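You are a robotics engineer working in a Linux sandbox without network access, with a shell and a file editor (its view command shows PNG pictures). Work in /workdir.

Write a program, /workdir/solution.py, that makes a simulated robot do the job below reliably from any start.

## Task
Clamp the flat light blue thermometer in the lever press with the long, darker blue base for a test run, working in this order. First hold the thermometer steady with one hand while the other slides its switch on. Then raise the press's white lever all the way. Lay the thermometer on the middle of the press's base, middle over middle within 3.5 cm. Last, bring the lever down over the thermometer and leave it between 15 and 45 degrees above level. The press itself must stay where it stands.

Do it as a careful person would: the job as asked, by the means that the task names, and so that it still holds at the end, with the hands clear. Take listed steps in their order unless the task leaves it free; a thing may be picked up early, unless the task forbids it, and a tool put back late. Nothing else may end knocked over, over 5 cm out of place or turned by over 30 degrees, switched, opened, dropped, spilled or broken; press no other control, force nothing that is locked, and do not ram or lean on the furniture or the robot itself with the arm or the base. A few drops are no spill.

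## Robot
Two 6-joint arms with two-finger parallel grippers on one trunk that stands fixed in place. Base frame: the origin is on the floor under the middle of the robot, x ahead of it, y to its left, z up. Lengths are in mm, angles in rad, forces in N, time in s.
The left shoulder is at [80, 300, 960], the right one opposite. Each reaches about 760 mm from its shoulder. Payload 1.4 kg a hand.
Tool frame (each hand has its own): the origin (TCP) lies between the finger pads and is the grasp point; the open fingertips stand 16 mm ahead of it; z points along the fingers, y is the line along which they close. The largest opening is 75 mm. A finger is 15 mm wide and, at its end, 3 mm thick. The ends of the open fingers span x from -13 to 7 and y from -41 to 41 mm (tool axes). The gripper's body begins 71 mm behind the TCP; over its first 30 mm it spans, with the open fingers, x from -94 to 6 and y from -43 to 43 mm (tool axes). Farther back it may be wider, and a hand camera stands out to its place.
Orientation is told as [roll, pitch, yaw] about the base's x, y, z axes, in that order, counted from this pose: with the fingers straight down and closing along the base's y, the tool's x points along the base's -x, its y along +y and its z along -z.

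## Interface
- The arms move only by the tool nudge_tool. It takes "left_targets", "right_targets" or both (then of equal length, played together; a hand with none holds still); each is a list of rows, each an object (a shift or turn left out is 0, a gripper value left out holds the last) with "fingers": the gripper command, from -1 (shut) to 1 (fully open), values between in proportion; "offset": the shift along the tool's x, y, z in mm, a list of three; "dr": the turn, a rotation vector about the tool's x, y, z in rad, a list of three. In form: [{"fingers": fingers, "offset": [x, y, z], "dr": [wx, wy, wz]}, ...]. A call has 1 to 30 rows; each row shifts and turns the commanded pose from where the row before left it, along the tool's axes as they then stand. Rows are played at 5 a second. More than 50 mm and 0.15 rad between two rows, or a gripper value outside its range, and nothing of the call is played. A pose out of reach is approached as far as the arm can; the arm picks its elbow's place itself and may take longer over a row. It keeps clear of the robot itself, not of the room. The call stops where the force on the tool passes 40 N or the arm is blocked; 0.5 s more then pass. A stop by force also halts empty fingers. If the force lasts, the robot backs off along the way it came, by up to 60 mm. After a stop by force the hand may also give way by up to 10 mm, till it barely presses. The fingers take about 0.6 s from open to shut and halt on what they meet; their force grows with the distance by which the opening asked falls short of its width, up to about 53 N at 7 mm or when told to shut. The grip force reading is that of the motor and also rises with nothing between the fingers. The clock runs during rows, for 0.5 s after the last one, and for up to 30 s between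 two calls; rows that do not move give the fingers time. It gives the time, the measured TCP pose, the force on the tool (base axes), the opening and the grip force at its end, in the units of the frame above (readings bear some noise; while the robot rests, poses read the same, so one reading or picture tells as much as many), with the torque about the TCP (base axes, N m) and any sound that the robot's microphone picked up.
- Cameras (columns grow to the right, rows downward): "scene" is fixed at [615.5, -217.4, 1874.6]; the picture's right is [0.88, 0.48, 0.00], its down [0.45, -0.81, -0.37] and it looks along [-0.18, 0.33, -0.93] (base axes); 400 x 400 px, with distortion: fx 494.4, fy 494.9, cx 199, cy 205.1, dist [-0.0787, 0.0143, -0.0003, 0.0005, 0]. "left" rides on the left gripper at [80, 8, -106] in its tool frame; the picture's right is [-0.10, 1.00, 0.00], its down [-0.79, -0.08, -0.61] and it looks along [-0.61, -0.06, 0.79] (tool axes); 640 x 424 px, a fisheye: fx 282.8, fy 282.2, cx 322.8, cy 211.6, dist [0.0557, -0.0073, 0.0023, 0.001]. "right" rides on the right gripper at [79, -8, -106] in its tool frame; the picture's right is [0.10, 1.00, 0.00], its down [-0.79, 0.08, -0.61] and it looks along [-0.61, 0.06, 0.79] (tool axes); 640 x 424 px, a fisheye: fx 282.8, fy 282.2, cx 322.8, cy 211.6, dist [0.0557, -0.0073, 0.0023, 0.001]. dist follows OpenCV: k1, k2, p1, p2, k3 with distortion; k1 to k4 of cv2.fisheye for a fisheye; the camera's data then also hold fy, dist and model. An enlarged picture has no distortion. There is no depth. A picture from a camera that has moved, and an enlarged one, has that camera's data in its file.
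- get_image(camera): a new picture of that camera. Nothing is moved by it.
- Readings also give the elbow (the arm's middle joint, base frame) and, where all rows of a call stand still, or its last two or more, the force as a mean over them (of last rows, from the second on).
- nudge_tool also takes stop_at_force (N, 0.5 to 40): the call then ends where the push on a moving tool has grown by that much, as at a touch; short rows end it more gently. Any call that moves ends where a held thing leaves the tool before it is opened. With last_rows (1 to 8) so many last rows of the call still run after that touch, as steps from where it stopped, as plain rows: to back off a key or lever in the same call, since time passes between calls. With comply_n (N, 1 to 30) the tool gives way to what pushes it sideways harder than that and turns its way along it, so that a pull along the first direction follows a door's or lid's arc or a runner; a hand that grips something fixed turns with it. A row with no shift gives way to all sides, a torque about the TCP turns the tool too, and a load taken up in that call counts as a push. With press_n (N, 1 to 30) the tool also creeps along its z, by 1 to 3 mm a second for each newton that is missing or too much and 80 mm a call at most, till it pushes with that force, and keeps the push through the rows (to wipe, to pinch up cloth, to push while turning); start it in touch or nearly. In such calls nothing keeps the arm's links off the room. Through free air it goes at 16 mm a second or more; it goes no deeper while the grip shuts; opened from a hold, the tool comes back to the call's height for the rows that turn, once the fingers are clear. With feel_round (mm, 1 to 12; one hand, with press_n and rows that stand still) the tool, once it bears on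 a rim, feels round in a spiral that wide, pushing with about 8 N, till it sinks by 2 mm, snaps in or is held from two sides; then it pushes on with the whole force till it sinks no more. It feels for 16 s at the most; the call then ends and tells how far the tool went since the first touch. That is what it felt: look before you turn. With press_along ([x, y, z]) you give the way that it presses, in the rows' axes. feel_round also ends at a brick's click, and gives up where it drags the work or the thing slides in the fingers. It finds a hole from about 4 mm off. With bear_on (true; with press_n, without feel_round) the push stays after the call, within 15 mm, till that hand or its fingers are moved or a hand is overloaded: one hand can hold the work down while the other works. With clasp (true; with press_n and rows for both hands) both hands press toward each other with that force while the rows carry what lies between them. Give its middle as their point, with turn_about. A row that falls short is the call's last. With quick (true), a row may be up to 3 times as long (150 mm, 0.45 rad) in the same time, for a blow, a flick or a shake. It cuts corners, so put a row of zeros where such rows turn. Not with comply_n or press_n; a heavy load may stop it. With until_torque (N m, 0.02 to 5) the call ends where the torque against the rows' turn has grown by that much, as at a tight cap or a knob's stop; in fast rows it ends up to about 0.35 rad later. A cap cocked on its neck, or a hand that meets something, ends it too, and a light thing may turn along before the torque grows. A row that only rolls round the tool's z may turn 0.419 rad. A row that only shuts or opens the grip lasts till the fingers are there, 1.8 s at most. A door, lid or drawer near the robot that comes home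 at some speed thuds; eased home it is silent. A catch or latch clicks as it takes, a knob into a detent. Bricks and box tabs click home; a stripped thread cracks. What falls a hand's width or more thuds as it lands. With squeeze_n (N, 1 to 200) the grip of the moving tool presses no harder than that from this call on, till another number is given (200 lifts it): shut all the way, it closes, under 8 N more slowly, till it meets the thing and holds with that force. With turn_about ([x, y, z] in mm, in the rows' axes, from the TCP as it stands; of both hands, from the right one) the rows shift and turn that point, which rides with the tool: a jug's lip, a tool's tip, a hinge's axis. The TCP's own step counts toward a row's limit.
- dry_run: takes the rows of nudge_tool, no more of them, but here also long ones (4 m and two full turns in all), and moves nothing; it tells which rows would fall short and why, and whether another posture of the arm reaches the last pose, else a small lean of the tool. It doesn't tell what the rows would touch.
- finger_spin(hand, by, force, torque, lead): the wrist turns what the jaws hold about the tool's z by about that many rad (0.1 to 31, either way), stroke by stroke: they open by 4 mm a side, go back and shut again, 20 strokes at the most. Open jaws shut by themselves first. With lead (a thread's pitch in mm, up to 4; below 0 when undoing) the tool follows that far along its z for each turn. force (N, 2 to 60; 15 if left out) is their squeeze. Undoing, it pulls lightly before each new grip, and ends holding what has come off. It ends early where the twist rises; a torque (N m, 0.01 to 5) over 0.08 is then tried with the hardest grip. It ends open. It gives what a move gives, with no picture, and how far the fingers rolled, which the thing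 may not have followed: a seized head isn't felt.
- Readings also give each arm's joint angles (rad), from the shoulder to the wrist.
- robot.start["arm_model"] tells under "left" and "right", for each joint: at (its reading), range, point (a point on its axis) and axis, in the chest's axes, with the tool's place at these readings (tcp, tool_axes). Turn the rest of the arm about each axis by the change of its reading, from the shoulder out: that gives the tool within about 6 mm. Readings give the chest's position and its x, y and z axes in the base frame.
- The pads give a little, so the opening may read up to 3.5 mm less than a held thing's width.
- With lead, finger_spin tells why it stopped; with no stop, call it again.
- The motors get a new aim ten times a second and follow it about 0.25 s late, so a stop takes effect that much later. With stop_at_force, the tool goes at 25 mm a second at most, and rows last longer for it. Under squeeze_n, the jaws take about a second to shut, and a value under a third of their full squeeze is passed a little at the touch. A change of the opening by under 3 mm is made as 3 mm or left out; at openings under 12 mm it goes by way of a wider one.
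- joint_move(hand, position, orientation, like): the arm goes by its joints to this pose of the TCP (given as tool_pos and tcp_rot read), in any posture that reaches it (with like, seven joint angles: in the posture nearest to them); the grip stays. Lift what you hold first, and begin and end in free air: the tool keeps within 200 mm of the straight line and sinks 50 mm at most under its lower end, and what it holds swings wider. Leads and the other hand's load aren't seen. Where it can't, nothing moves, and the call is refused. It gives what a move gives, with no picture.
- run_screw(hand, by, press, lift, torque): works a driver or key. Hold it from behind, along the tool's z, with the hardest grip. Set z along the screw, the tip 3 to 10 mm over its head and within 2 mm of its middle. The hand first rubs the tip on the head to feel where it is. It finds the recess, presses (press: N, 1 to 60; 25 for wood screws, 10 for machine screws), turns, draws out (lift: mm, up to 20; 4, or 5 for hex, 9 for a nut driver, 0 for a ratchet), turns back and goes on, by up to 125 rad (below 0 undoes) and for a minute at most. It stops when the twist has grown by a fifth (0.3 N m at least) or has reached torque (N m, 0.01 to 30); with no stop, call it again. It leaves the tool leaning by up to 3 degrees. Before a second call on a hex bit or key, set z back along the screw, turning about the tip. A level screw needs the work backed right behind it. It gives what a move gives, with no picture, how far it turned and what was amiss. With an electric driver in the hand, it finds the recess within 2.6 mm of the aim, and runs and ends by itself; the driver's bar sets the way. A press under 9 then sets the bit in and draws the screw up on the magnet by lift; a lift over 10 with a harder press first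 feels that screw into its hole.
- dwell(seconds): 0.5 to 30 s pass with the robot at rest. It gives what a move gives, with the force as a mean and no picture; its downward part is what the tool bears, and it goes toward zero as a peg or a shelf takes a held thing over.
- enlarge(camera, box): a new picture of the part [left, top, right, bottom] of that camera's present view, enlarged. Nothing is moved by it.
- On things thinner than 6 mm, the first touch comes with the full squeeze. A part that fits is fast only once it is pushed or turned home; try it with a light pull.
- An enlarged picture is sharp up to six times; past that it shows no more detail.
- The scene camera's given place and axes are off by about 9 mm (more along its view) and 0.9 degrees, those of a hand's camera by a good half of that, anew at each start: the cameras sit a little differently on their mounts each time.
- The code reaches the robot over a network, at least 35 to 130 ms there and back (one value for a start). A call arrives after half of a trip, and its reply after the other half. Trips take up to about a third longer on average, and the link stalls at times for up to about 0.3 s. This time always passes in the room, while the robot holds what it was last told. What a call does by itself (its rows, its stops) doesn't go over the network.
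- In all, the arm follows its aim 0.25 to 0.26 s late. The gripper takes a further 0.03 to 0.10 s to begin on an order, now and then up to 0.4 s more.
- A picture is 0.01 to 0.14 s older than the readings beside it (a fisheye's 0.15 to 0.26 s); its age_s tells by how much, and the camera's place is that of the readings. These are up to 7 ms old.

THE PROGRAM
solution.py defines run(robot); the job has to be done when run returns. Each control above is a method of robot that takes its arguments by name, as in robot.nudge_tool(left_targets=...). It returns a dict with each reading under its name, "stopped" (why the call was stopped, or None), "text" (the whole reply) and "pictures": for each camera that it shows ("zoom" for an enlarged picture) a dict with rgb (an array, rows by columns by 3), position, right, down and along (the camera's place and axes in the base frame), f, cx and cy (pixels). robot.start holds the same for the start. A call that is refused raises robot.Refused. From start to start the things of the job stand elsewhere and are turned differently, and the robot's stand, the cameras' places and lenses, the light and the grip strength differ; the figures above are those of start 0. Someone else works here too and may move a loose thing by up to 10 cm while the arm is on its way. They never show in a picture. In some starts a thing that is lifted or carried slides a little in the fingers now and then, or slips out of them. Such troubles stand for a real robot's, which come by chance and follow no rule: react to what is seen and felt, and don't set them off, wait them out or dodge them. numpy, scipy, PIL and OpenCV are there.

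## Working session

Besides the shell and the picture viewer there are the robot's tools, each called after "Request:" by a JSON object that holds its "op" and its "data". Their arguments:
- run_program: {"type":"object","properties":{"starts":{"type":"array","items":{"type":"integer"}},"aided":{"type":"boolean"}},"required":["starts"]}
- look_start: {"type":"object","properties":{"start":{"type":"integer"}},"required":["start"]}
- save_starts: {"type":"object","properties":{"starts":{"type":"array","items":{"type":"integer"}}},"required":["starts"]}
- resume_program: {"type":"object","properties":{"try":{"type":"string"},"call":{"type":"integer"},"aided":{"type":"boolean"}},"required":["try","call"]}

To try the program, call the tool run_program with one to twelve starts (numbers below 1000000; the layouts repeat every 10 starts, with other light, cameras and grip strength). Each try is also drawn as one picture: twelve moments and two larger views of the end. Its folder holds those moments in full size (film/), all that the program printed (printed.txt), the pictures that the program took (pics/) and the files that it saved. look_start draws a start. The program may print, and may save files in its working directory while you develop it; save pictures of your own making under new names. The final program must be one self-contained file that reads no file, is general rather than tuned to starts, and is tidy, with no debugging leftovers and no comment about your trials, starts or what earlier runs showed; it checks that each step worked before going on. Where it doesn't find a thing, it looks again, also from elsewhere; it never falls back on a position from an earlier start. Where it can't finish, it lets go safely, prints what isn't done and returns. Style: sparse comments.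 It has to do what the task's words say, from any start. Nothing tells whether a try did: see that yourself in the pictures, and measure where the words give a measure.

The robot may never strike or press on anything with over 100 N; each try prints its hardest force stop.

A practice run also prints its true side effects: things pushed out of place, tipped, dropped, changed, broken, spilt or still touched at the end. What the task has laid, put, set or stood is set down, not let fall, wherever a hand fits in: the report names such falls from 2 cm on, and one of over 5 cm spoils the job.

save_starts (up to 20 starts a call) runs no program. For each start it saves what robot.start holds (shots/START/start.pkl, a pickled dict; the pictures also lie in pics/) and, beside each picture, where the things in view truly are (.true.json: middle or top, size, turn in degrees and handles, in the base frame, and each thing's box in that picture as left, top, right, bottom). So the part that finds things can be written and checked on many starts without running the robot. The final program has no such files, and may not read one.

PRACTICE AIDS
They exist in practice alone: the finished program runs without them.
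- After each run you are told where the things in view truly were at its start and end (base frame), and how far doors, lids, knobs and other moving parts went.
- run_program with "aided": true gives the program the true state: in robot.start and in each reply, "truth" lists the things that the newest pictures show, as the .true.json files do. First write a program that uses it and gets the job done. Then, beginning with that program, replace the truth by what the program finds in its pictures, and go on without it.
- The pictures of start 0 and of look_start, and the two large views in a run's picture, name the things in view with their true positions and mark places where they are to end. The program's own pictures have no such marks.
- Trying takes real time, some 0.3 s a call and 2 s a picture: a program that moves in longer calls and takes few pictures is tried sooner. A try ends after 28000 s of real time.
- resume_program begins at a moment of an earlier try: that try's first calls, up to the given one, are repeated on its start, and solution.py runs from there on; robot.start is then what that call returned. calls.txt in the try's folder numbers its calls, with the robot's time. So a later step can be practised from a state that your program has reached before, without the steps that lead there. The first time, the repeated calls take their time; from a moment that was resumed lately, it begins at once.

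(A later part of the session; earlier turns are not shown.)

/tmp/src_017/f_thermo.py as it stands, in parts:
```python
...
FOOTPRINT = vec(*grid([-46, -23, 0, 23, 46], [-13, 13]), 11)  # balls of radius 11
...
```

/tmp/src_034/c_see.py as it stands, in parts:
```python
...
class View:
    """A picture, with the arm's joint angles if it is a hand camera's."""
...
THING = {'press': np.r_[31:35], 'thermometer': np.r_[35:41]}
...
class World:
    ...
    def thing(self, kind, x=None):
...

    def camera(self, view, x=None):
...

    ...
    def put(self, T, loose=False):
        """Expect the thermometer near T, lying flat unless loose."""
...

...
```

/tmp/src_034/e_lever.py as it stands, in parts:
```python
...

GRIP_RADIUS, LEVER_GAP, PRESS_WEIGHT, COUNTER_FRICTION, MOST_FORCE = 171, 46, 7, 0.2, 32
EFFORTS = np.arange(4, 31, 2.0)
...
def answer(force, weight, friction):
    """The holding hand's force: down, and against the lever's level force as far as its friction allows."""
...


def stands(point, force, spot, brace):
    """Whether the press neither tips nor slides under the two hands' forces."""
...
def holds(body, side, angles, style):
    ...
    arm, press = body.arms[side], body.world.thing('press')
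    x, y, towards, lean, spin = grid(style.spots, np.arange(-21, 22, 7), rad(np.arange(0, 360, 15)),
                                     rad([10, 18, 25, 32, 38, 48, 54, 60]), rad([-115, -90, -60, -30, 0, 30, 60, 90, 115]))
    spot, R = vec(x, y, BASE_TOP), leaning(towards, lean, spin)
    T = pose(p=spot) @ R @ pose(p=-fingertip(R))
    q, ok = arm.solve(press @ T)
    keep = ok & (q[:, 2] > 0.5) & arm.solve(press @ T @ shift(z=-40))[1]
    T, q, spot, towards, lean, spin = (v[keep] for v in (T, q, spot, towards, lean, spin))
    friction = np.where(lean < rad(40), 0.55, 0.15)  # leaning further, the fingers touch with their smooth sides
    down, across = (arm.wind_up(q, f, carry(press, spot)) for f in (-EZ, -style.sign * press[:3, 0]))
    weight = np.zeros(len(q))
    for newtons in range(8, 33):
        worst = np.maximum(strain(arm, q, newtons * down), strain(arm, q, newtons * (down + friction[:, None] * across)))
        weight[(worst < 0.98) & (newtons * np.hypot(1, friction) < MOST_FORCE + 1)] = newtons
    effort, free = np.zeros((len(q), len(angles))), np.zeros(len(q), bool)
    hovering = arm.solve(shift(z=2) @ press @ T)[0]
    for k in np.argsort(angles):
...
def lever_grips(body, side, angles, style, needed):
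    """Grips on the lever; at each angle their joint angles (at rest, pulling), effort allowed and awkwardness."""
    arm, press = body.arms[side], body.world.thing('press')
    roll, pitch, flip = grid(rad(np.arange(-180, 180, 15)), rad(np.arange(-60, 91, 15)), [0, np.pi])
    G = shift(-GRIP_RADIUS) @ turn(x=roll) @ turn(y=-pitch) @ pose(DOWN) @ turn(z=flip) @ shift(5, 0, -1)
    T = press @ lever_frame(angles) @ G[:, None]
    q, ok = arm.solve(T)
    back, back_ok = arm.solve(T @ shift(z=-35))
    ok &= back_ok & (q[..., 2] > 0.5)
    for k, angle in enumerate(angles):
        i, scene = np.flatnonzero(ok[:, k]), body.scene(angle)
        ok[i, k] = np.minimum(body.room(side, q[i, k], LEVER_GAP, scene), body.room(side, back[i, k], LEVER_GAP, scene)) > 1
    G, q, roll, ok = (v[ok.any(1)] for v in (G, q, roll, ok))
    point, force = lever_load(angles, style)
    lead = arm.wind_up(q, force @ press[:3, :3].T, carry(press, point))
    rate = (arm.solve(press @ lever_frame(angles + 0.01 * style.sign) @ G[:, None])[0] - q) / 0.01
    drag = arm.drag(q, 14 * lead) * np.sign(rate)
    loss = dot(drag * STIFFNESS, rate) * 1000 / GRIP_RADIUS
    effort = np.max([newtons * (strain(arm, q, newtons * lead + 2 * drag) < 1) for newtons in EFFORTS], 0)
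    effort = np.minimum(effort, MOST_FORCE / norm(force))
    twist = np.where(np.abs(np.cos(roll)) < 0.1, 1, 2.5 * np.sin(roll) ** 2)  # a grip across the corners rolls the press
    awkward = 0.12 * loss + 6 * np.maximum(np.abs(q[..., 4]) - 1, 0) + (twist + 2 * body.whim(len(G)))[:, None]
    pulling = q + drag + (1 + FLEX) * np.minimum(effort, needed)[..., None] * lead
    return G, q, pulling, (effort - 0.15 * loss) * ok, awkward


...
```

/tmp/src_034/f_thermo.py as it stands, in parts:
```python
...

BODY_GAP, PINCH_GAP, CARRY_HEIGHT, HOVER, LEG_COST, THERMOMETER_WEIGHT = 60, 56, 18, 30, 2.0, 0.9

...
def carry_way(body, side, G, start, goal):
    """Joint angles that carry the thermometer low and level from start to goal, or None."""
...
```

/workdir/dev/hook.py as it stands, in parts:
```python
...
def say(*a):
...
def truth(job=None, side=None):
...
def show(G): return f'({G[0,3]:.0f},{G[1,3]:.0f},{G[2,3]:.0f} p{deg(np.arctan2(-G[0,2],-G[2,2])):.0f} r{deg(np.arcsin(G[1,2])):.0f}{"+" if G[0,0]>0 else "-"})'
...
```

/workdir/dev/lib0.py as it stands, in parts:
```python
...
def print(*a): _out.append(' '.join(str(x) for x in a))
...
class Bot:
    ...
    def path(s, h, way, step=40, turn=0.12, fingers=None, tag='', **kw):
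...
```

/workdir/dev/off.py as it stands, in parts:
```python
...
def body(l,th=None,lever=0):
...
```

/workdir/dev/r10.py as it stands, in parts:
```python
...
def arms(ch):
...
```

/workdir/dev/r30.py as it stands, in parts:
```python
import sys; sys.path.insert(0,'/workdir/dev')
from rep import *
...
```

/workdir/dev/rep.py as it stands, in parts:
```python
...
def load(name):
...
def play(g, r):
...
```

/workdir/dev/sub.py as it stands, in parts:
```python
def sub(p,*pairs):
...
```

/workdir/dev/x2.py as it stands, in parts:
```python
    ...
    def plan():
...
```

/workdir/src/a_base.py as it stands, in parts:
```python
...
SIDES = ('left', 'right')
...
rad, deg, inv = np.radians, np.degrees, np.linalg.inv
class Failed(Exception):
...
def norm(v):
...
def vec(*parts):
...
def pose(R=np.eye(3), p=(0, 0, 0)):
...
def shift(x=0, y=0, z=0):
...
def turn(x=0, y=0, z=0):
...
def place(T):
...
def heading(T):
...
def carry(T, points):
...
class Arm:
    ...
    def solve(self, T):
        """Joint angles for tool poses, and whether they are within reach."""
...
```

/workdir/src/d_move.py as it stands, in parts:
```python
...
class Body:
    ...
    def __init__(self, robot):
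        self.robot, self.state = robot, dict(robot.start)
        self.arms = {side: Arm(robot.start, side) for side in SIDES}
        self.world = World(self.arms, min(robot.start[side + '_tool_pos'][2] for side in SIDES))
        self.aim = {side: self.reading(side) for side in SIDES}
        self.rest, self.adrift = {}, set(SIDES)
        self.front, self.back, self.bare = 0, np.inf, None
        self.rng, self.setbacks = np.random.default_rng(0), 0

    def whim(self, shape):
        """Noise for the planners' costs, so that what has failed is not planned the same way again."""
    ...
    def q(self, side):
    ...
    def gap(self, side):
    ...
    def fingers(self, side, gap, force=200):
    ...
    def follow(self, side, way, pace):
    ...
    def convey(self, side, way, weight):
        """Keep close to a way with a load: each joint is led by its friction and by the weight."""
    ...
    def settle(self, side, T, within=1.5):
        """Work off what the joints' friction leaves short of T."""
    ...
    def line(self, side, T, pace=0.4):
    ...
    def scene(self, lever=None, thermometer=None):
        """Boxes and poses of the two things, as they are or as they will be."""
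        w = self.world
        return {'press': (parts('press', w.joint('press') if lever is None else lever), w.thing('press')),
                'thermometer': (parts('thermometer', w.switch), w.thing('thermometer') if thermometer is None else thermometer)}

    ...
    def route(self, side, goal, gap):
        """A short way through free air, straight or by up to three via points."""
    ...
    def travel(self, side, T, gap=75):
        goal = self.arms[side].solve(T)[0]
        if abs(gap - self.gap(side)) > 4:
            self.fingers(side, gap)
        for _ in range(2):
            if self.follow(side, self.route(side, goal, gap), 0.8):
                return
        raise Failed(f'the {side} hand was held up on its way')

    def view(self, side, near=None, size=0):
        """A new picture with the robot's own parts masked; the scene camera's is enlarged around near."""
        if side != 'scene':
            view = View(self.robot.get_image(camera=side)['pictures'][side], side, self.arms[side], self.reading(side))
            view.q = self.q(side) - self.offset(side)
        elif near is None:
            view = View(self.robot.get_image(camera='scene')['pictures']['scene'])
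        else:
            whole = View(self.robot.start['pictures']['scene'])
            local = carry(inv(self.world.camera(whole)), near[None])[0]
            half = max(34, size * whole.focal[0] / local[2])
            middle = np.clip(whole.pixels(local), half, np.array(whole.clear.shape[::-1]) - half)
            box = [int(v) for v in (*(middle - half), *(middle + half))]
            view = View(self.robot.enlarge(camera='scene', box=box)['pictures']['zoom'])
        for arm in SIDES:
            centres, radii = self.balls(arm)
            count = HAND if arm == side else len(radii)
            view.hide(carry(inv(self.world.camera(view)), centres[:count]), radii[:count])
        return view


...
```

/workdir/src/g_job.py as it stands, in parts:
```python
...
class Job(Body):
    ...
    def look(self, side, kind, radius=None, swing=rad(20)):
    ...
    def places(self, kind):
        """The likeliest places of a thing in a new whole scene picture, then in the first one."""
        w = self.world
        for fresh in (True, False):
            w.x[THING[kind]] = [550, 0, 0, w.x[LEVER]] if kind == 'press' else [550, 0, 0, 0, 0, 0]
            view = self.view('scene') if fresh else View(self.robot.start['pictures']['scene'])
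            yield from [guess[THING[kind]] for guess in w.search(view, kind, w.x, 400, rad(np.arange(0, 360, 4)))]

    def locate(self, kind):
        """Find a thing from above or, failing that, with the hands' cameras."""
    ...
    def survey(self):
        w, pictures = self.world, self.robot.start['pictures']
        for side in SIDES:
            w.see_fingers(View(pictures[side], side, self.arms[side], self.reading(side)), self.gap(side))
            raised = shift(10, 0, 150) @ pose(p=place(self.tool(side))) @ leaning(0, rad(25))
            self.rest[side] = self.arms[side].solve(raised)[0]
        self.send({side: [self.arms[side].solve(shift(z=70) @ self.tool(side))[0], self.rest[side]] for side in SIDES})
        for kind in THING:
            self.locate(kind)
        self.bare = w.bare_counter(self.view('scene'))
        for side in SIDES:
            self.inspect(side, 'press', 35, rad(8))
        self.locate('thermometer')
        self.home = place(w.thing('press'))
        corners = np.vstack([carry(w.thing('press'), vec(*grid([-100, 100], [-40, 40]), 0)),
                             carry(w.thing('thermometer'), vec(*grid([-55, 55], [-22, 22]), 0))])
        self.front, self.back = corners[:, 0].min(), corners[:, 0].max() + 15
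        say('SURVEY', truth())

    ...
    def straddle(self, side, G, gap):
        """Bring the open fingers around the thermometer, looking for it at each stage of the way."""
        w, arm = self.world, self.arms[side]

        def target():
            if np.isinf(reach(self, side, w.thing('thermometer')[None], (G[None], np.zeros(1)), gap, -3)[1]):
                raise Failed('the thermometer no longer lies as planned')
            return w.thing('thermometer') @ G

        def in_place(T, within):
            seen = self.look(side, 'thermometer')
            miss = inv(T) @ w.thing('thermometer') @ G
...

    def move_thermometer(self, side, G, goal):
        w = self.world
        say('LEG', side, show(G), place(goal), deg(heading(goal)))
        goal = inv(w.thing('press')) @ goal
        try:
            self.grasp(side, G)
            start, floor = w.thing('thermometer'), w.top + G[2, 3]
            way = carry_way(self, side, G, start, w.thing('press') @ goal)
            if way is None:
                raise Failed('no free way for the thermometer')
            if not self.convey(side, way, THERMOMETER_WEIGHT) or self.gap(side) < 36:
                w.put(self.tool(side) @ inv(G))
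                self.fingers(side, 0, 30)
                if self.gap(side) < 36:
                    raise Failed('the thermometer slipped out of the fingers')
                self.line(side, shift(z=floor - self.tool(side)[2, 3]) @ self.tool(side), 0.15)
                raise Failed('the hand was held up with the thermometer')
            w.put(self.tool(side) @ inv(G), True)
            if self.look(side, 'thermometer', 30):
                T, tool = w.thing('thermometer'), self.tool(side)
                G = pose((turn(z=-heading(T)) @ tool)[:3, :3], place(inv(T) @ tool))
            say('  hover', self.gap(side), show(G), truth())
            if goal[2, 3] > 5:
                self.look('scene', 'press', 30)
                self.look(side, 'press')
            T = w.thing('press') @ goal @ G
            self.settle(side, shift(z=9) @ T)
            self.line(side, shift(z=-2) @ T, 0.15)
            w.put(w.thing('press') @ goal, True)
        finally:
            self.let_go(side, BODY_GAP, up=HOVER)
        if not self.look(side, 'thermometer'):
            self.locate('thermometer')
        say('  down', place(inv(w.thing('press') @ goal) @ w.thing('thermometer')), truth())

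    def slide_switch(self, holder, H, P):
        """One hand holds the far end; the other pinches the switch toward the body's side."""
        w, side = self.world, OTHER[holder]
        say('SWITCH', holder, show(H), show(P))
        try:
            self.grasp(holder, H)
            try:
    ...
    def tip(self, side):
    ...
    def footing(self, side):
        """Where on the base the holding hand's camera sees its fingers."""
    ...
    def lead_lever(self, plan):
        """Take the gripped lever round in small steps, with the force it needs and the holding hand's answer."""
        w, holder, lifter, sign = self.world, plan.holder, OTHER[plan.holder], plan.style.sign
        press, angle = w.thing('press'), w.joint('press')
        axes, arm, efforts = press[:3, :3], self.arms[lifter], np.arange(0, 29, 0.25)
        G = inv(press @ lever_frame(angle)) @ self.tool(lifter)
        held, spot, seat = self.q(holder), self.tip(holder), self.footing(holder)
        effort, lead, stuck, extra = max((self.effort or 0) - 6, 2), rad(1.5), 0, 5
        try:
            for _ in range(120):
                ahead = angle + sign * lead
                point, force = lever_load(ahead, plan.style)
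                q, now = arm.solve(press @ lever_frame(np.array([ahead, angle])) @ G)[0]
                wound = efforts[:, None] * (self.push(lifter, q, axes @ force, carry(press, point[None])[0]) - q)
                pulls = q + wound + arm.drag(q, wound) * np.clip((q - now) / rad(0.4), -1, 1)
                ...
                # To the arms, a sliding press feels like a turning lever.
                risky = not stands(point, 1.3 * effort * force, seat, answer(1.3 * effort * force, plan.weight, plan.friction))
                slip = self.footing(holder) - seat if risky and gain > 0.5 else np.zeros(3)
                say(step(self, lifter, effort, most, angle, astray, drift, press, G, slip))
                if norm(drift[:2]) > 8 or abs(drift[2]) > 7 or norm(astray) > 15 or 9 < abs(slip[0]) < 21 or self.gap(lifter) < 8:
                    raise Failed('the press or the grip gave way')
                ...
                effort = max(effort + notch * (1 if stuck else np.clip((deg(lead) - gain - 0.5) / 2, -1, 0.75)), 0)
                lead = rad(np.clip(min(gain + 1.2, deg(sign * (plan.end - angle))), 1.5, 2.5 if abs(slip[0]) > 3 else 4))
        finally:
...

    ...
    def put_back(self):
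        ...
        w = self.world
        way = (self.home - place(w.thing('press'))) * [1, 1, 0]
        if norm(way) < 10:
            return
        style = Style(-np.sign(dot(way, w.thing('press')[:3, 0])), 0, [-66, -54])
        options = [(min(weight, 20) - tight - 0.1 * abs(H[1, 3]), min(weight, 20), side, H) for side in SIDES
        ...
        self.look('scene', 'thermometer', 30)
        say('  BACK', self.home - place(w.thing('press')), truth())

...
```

```bash
cd /workdir && cat > /tmp/ed1.py <<'EOF'
import sys; sys.path.insert(0,'/workdir/dev')
from sub import sub
sub('f_thermo.py', 'THERMOMETER_WEIGHT = 60, 56, 18, 30,', 'THERMOMETER_WEIGHT = 60, 56, 27, 30,')
sub('e_lever.py',
 '171, 46, 7, 0.2, 32', '171, 46, 7, 0.22, 32',
 'np.where(lean < rad(40), 0.55, 0.15)', 'np.where(lean < rad(40), 0.55, 0.1)',
 """    G, q, roll, ok = (v[ok.any(1)] for v in (G, q, roll, ok))
""", """    G, T, q, roll, ok = (v[ok.any(1)] for v in (G, T, q, roll, ok))
""",
 """    twist = np.where(np.abs(np.cos(roll)) < 0.1, 1, 2.5 * np.sin(roll) ** 2)  # a grip across the corners rolls the press
    awkward = 0.12 * loss + 6 * np.maximum(np.abs(q[..., 4]) - 1, 0) + (twist + 2 * body.whim(len(G)))[:, None]
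""", """    askew = np.sin(roll) ** 2
    twist = np.where(askew > 0.99, 1, 2.5 * askew * (1 + askew))  # a grip across the corners turns the press
    awkward = 0.12 * loss + 6 * np.maximum(np.abs(q[..., 4]) - 1, 0) + (twist + 2 * body.whim(len(G)))[:, None]
    awkward += 2 * ~arm.solve(T @ shift(z=-65))[1]
""")
sub('d_move.py',
 """            if self.follow(side, self.route(side, goal, gap), 0.8):
                return
        raise""", """            if self.follow(side, self.route(side, goal, gap), 0.8):
                break
        if norm(place(self.tool(side)) - place(T)) > 25:
            raise""")
sub('g_job.py',
 """        self.locate('thermometer')
        self.home = place(w.thing('press'))
""", """        for kind in THING:
            self.locate(kind)
        self.home = inv(self.overhead()) @ w.thing('press')
""",
 """    def move_thermometer(self, side, G, goal):
""", """    def bring(self, side, G, way):
        \"\"\"Carry the thermometer along a way; tell the grip as it is then seen to be.\"\"\"
        w = self.world
        carried = self.convey(side, way, THERMOMETER_WEIGHT) and self.gap(side) > 36
        w.put(self.tool(side) @ inv(G), carried)
        if not carried:
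            self.fingers(side, 0, 30)
            if self.gap(side) < 36:
                raise Failed('the thermometer slipped out of the fingers')
            self.line(side, w.thing('thermometer') @ G, 0.15)
            raise Failed('the hand was held up with the thermometer')
        if not self.look(side, 'thermometer', 30):
            return G
        T, tool = w.thing('thermometer'), self.tool(side)
        return pose((turn(z=-heading(T)) @ tool)[:3, :3], place(inv(T) @ tool))

    def move_thermometer(self, side, G, goal):
""",
 """        w = self.world
        say('LEG',""", """        w, arm = self.world, self.arms[side]
        say('LEG',""",
 """            start, floor = w.thing('thermometer'), w.top + G[2, 3]
            way = carry_way(self, side, G, start, w.thing('press') @ goal)
""", """            way = carry_way(self, side, G, w.thing('thermometer'), w.thing('press') @ goal)
""",
 """            if not self.convey(side, way, THERMOMETER_WEIGHT) or self.gap(side) < 36:
                w.put(self.tool(side) @ inv(G))
                self.fingers(side, 0, 30)
                if self.gap(side) < 36:
                    raise Failed('the thermometer slipped out of the fingers')
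                self.line(side, shift(z=floor - self.tool(side)[2, 3]) @ self.tool(side), 0.15)
                raise Failed('the hand was held up with the thermometer')
            w.put(self.tool(side) @ inv(G), True)
            if self.look(side, 'thermometer', 30):
                T, tool = w.thing('thermometer'), self.tool(side)
                G = pose((turn(z=-heading(T)) @ tool)[:3, :3], place(inv(T) @ tool))
            say('  hover', self.gap(side), show(G), truth())
            if goal[2, 3] > 5:
                self.look('scene', 'press', 30)
                self.look(side, 'press')
            T = w.thing('press') @ goal @ G
            self.settle(side, shift(z=9) @ T)
""", """            if goal[2, 3] > 5:
                points = carry(inv(w.thing('press')) @ arm.tool(way) @ inv(G), FOOTPRINT)
                brink = max((np.abs(points[..., :2]) < [135, 75]).all(-1).any(-1).argmax(), 1)
                G = self.bring(side, G, way[:brink])
                self.look(side, 'press')
                sag = w.top + goal[2, 3] + CARRY_HEIGHT + 11 - carry(w.thing('thermometer'), FOOTPRINT)[:, 2].min()
                say('  brink', brink, sag, show(G), truth())
                lifted, ok = arm.solve(shift(z=np.clip(sag - 5, 0, 18)) @ arm.tool(way[brink - 1:]))
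                way = lifted if ok.all() else way[brink - 1:]
            G = self.bring(side, G, way)
            say('  hover', self.gap(side), show(G), truth())
            if goal[2, 3] > 5:
                self.look('scene', 'press', 30)
                self.look(side, 'press')
            T = w.thing('press') @ goal @ G
            if norm((place(T) - place(self.tool(side)))[:2]) > 10:
                self.settle(side, shift(z=CARRY_HEIGHT) @ T, 4)
            self.settle(side, shift(z=9) @ T)
""",
 """                risky = not stands(point, 1.3 * effort * force, seat, answer(1.3 * effort * force, plan.weight, plan.friction))
                slip = self.footing(holder) - seat if risky and gain > 0.5 else np.zeros(3)
""", """                safe = stands(point, 1.3 * effort * force, seat, answer(1.3 * effort * force, plan.weight, plan.friction))
                slip = (seat - self.footing(holder))[0] if watched and angle > rad(35) and gain > 0.5 and not safe else 0
""",
 """        held, spot, seat = self.q(holder), self.tip(holder), self.footing(holder)
""", """        held, spot, watched = self.q(holder), self.tip(holder), sign > 0 and plan.friction > 0.3
        seat = self.footing(holder) if watched else carry(inv(press), spot[None])[0]
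""",
 "9 < abs(slip[0]) < 21", "9 < slip < 21",
 "2.5 if abs(slip[0]) > 3 else 4", "2.5 if slip > 3 else 4",
 "press, G, slip))", "press, G, [slip]))",
 """        way = (self.home - place(w.thing('press'))) * [1, 1, 0]
        if norm(way) < 10:
            return
""", """        centre, way = carry(self.overhead() @ self.home - w.thing('press'), vec([0, -60], 0, 0)) * [1, 1, 0]
        if not (norm(centre) > 11 and 9 < norm(way) < 60):
            return
""",
 "say('  BACK', self.home - place(w.thing('press')), truth())", "say('  BACK', place(self.overhead() @ self.home) - place(w.thing('press')), truth())",
)
sub('d_move.py',
 """    def view(self, side, near=None, size=0):
""", """    def overhead(self):
        return self.world.camera(self.first_view)

    def view(self, side, near=None, size=0):
""",
 """            whole = View(self.robot.start['pictures']['scene'])
            local = carry(inv(self.world.camera(whole)), near[None])[0]
""", """            whole, local = self.first_view, carry(inv(self.overhead()), near[None])[0]
""",
 """        self.rest, self.adrift = {}, set(SIDES)
""", """        self.rest, self.adrift, self.first_view = {}, set(SIDES), View(robot.start['pictures']['scene'])
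""")
sub('g_job.py', "self.view('scene') if fresh else View(self.robot.start['pictures']['scene'])", "self.view('scene') if fresh else self.first_view")
EOF
python /tmp/ed1.py && sed -n '/def travel/,/def overhead/p' src/d_move.py && sh dev/mk.sh && cat dev/st.py dev/sum.py
```

```text
    def travel(self, side, T, gap=75):
        goal = self.arms[side].solve(T)[0]
        if abs(gap - self.gap(side)) > 4:
            self.fingers(side, gap)
        for _ in range(2):
            if self.follow(side, self.route(side, goal, gap), 0.8):
                break
        if norm(place(self.tool(side)) - place(T)) > 25:
            raise Failed(f'the {side} hand was held up on its way')

    def overhead(self):
import sys,glob,re,numpy as np
for d in sorted(sum((glob.glob(f'/workdir/runs/{r}*') for r in sys.argv[1].split(',')),[])):
    if len(sys.argv)>2 and d.split('start')[-1] not in sys.argv[2].split(','): continue
    txt=open(d+'/out.txt').read(); 
    for b in txt.split('\nSTROKE ')[1:]:
        L=b.split('\n'); pl=re.search(r'\[(.*?)\]',L[0]).group(1); a0=float(L[0].split()[0])
        hold=[l for l in L if l.startswith('  hold')]; n=[l for l in L if re.match(r'  n\d',l)]; end=[l for l in L if l.startswith(('  END','FAILED'))]
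        tag=d.split('/')[-1].replace('_start','/')
        if not n or not hold or not end: print(tag,f'{a0:.0f}>{pl}', end and end[0].split('|')[0][:50]); continue
        P=lambda l:np.array(re.search(r'pr (-?\d+) (-?\d+) -?\d+ y(-?\d+)',l).groups(),float) if ' pr ' in l else np.zeros(3)
        p0,p1=P(hold[0]),P(end[0]); c,s=np.cos(np.radians(p0[2])),np.sin(np.radians(p0[2])); D=p1-p0
        h=[float(v) for v in re.search(r'\[(.*?)\]',hold[0]).group(1).split()][3:]
        E=[(float(a),float(e)) for a,e in re.findall(r'(-?\d+):(\d+)',n[0])]; mov=[e for (a,e),(b_,_) in zip(E[1:],E) if abs(a-b_)>2] or [0]
        print(tag,f'{a0:.0f}>{pl} at {h[0]:.0f},{h[1]:.0f} eff {np.median(mov):.0f}/{max(e for a,e in E):.0f}/{re.search(r"most (\d+)",n[0]).group(1)} to {E[-1][0]:.0f} tilt {re.search(r"tilt (-?\d+)",n[0]).group(1)} d {c*D[0]+s*D[1]:.0f},{c*D[1]-s*D[0]:.0f},{D[2]:.0f}', re.search(r'gz (\[.*?\])',L[0]).group(1).replace('0.','.').replace('  ',' '), '!!'*any('!!' in l for l in L), end[0][7:].split('|')[0][-16:] if end[0][0]=='F' else '')
import sys,glob,re
for d in sorted(glob.glob(f'/workdir/runs/{sys.argv[1]}*')):
    if len(sys.argv)>3 and d.split('start')[-1] not in sys.argv[3].split(','): continue
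    L=open(d+'/out.txt').read().split('\n'); mode=sys.argv[2] if len(sys.argv)>2 else 'short'
    print('==',d.split('/')[-1],[l for l in L if l.startswith('real')][0], 'legs',sum(l.startswith('LEG') for l in L),'sw',sum(l.startswith('SWITCH') for l in L),'strokes',sum(l.startswith('STROKE') for l in L),'blind',sum(' False' in l and l.startswith('  see') for l in L),open(d+'/printed.txt').read().strip()[-200:])
    for l in L:
        if l.startswith('  see') and mode!='see': continue
        if mode in('all','see'): print(l[:210])
        elif l.startswith(('FAILED','  !!','  sound','Trace','  File')) or 'Error' in l: print(l[:230])
        elif mode=='lever' and l.startswith(('STROKE','  n','  END')): print(re.sub(r'th .* pr ','',l)[:190])
        elif mode=='th' and l.startswith(('LEG','SWITCH','  touch','  pinch','  display','  hover','  down')): print(l.split(' pr ')[0][:150])
```

```bash
cd /workdir && python - <<'EOF'
import sys; sys.path.insert(0,'/workdir/dev')
from sub import sub
sub('d_move.py', """        if norm(place(self.tool(side)) - place(T)) > 25:
""", """        if norm(place(self.tool(side) - self.arms[side].tool(goal))) > 25:
""")
EOF
sh dev/mk.sh
cat > dev/r31.py <<'EOF'
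import sys; sys.path.insert(0,'/workdir/dev')
from rep import *
for name in sys.argv[1:]:
    g, r = load(name); D = []
    old = g['Body'].travel
    def travel(s, side, T, gap=75):
        old(s, side, T, gap); a = s.arms[side]
        D.append(float(g['norm'](g['place'](s.tool(side) - a.tool(a.solve(T)[0])))))
    g['Body'].travel = travel
    play(g, r); print(name, len(D), np.percentile(D, [50, 90]), np.sort(D)[-3:], flush=True)
EOF
export OMP_NUM_THREADS=1; (timeout 550 python dev/r31.py 034_start240 034_start272 > /tmp/o1 2>&1 &  timeout 550 python dev/r31.py 034_start265 034_start282 > /tmp/o2 2>&1; wait); cat /tmp/o1 /tmp/o2
```

```text
034_start240 68 [2.9 7. ] [12.2 12.2 41.5]
034_start272 49 [2.4 4.2] [5.1 5.3 5.6]
034_start265 101 [2.9 5.5] [7.1 7.2 8.1]
034_start282 41 [1.7 2.9] [3.4 3.5 8.8]
```

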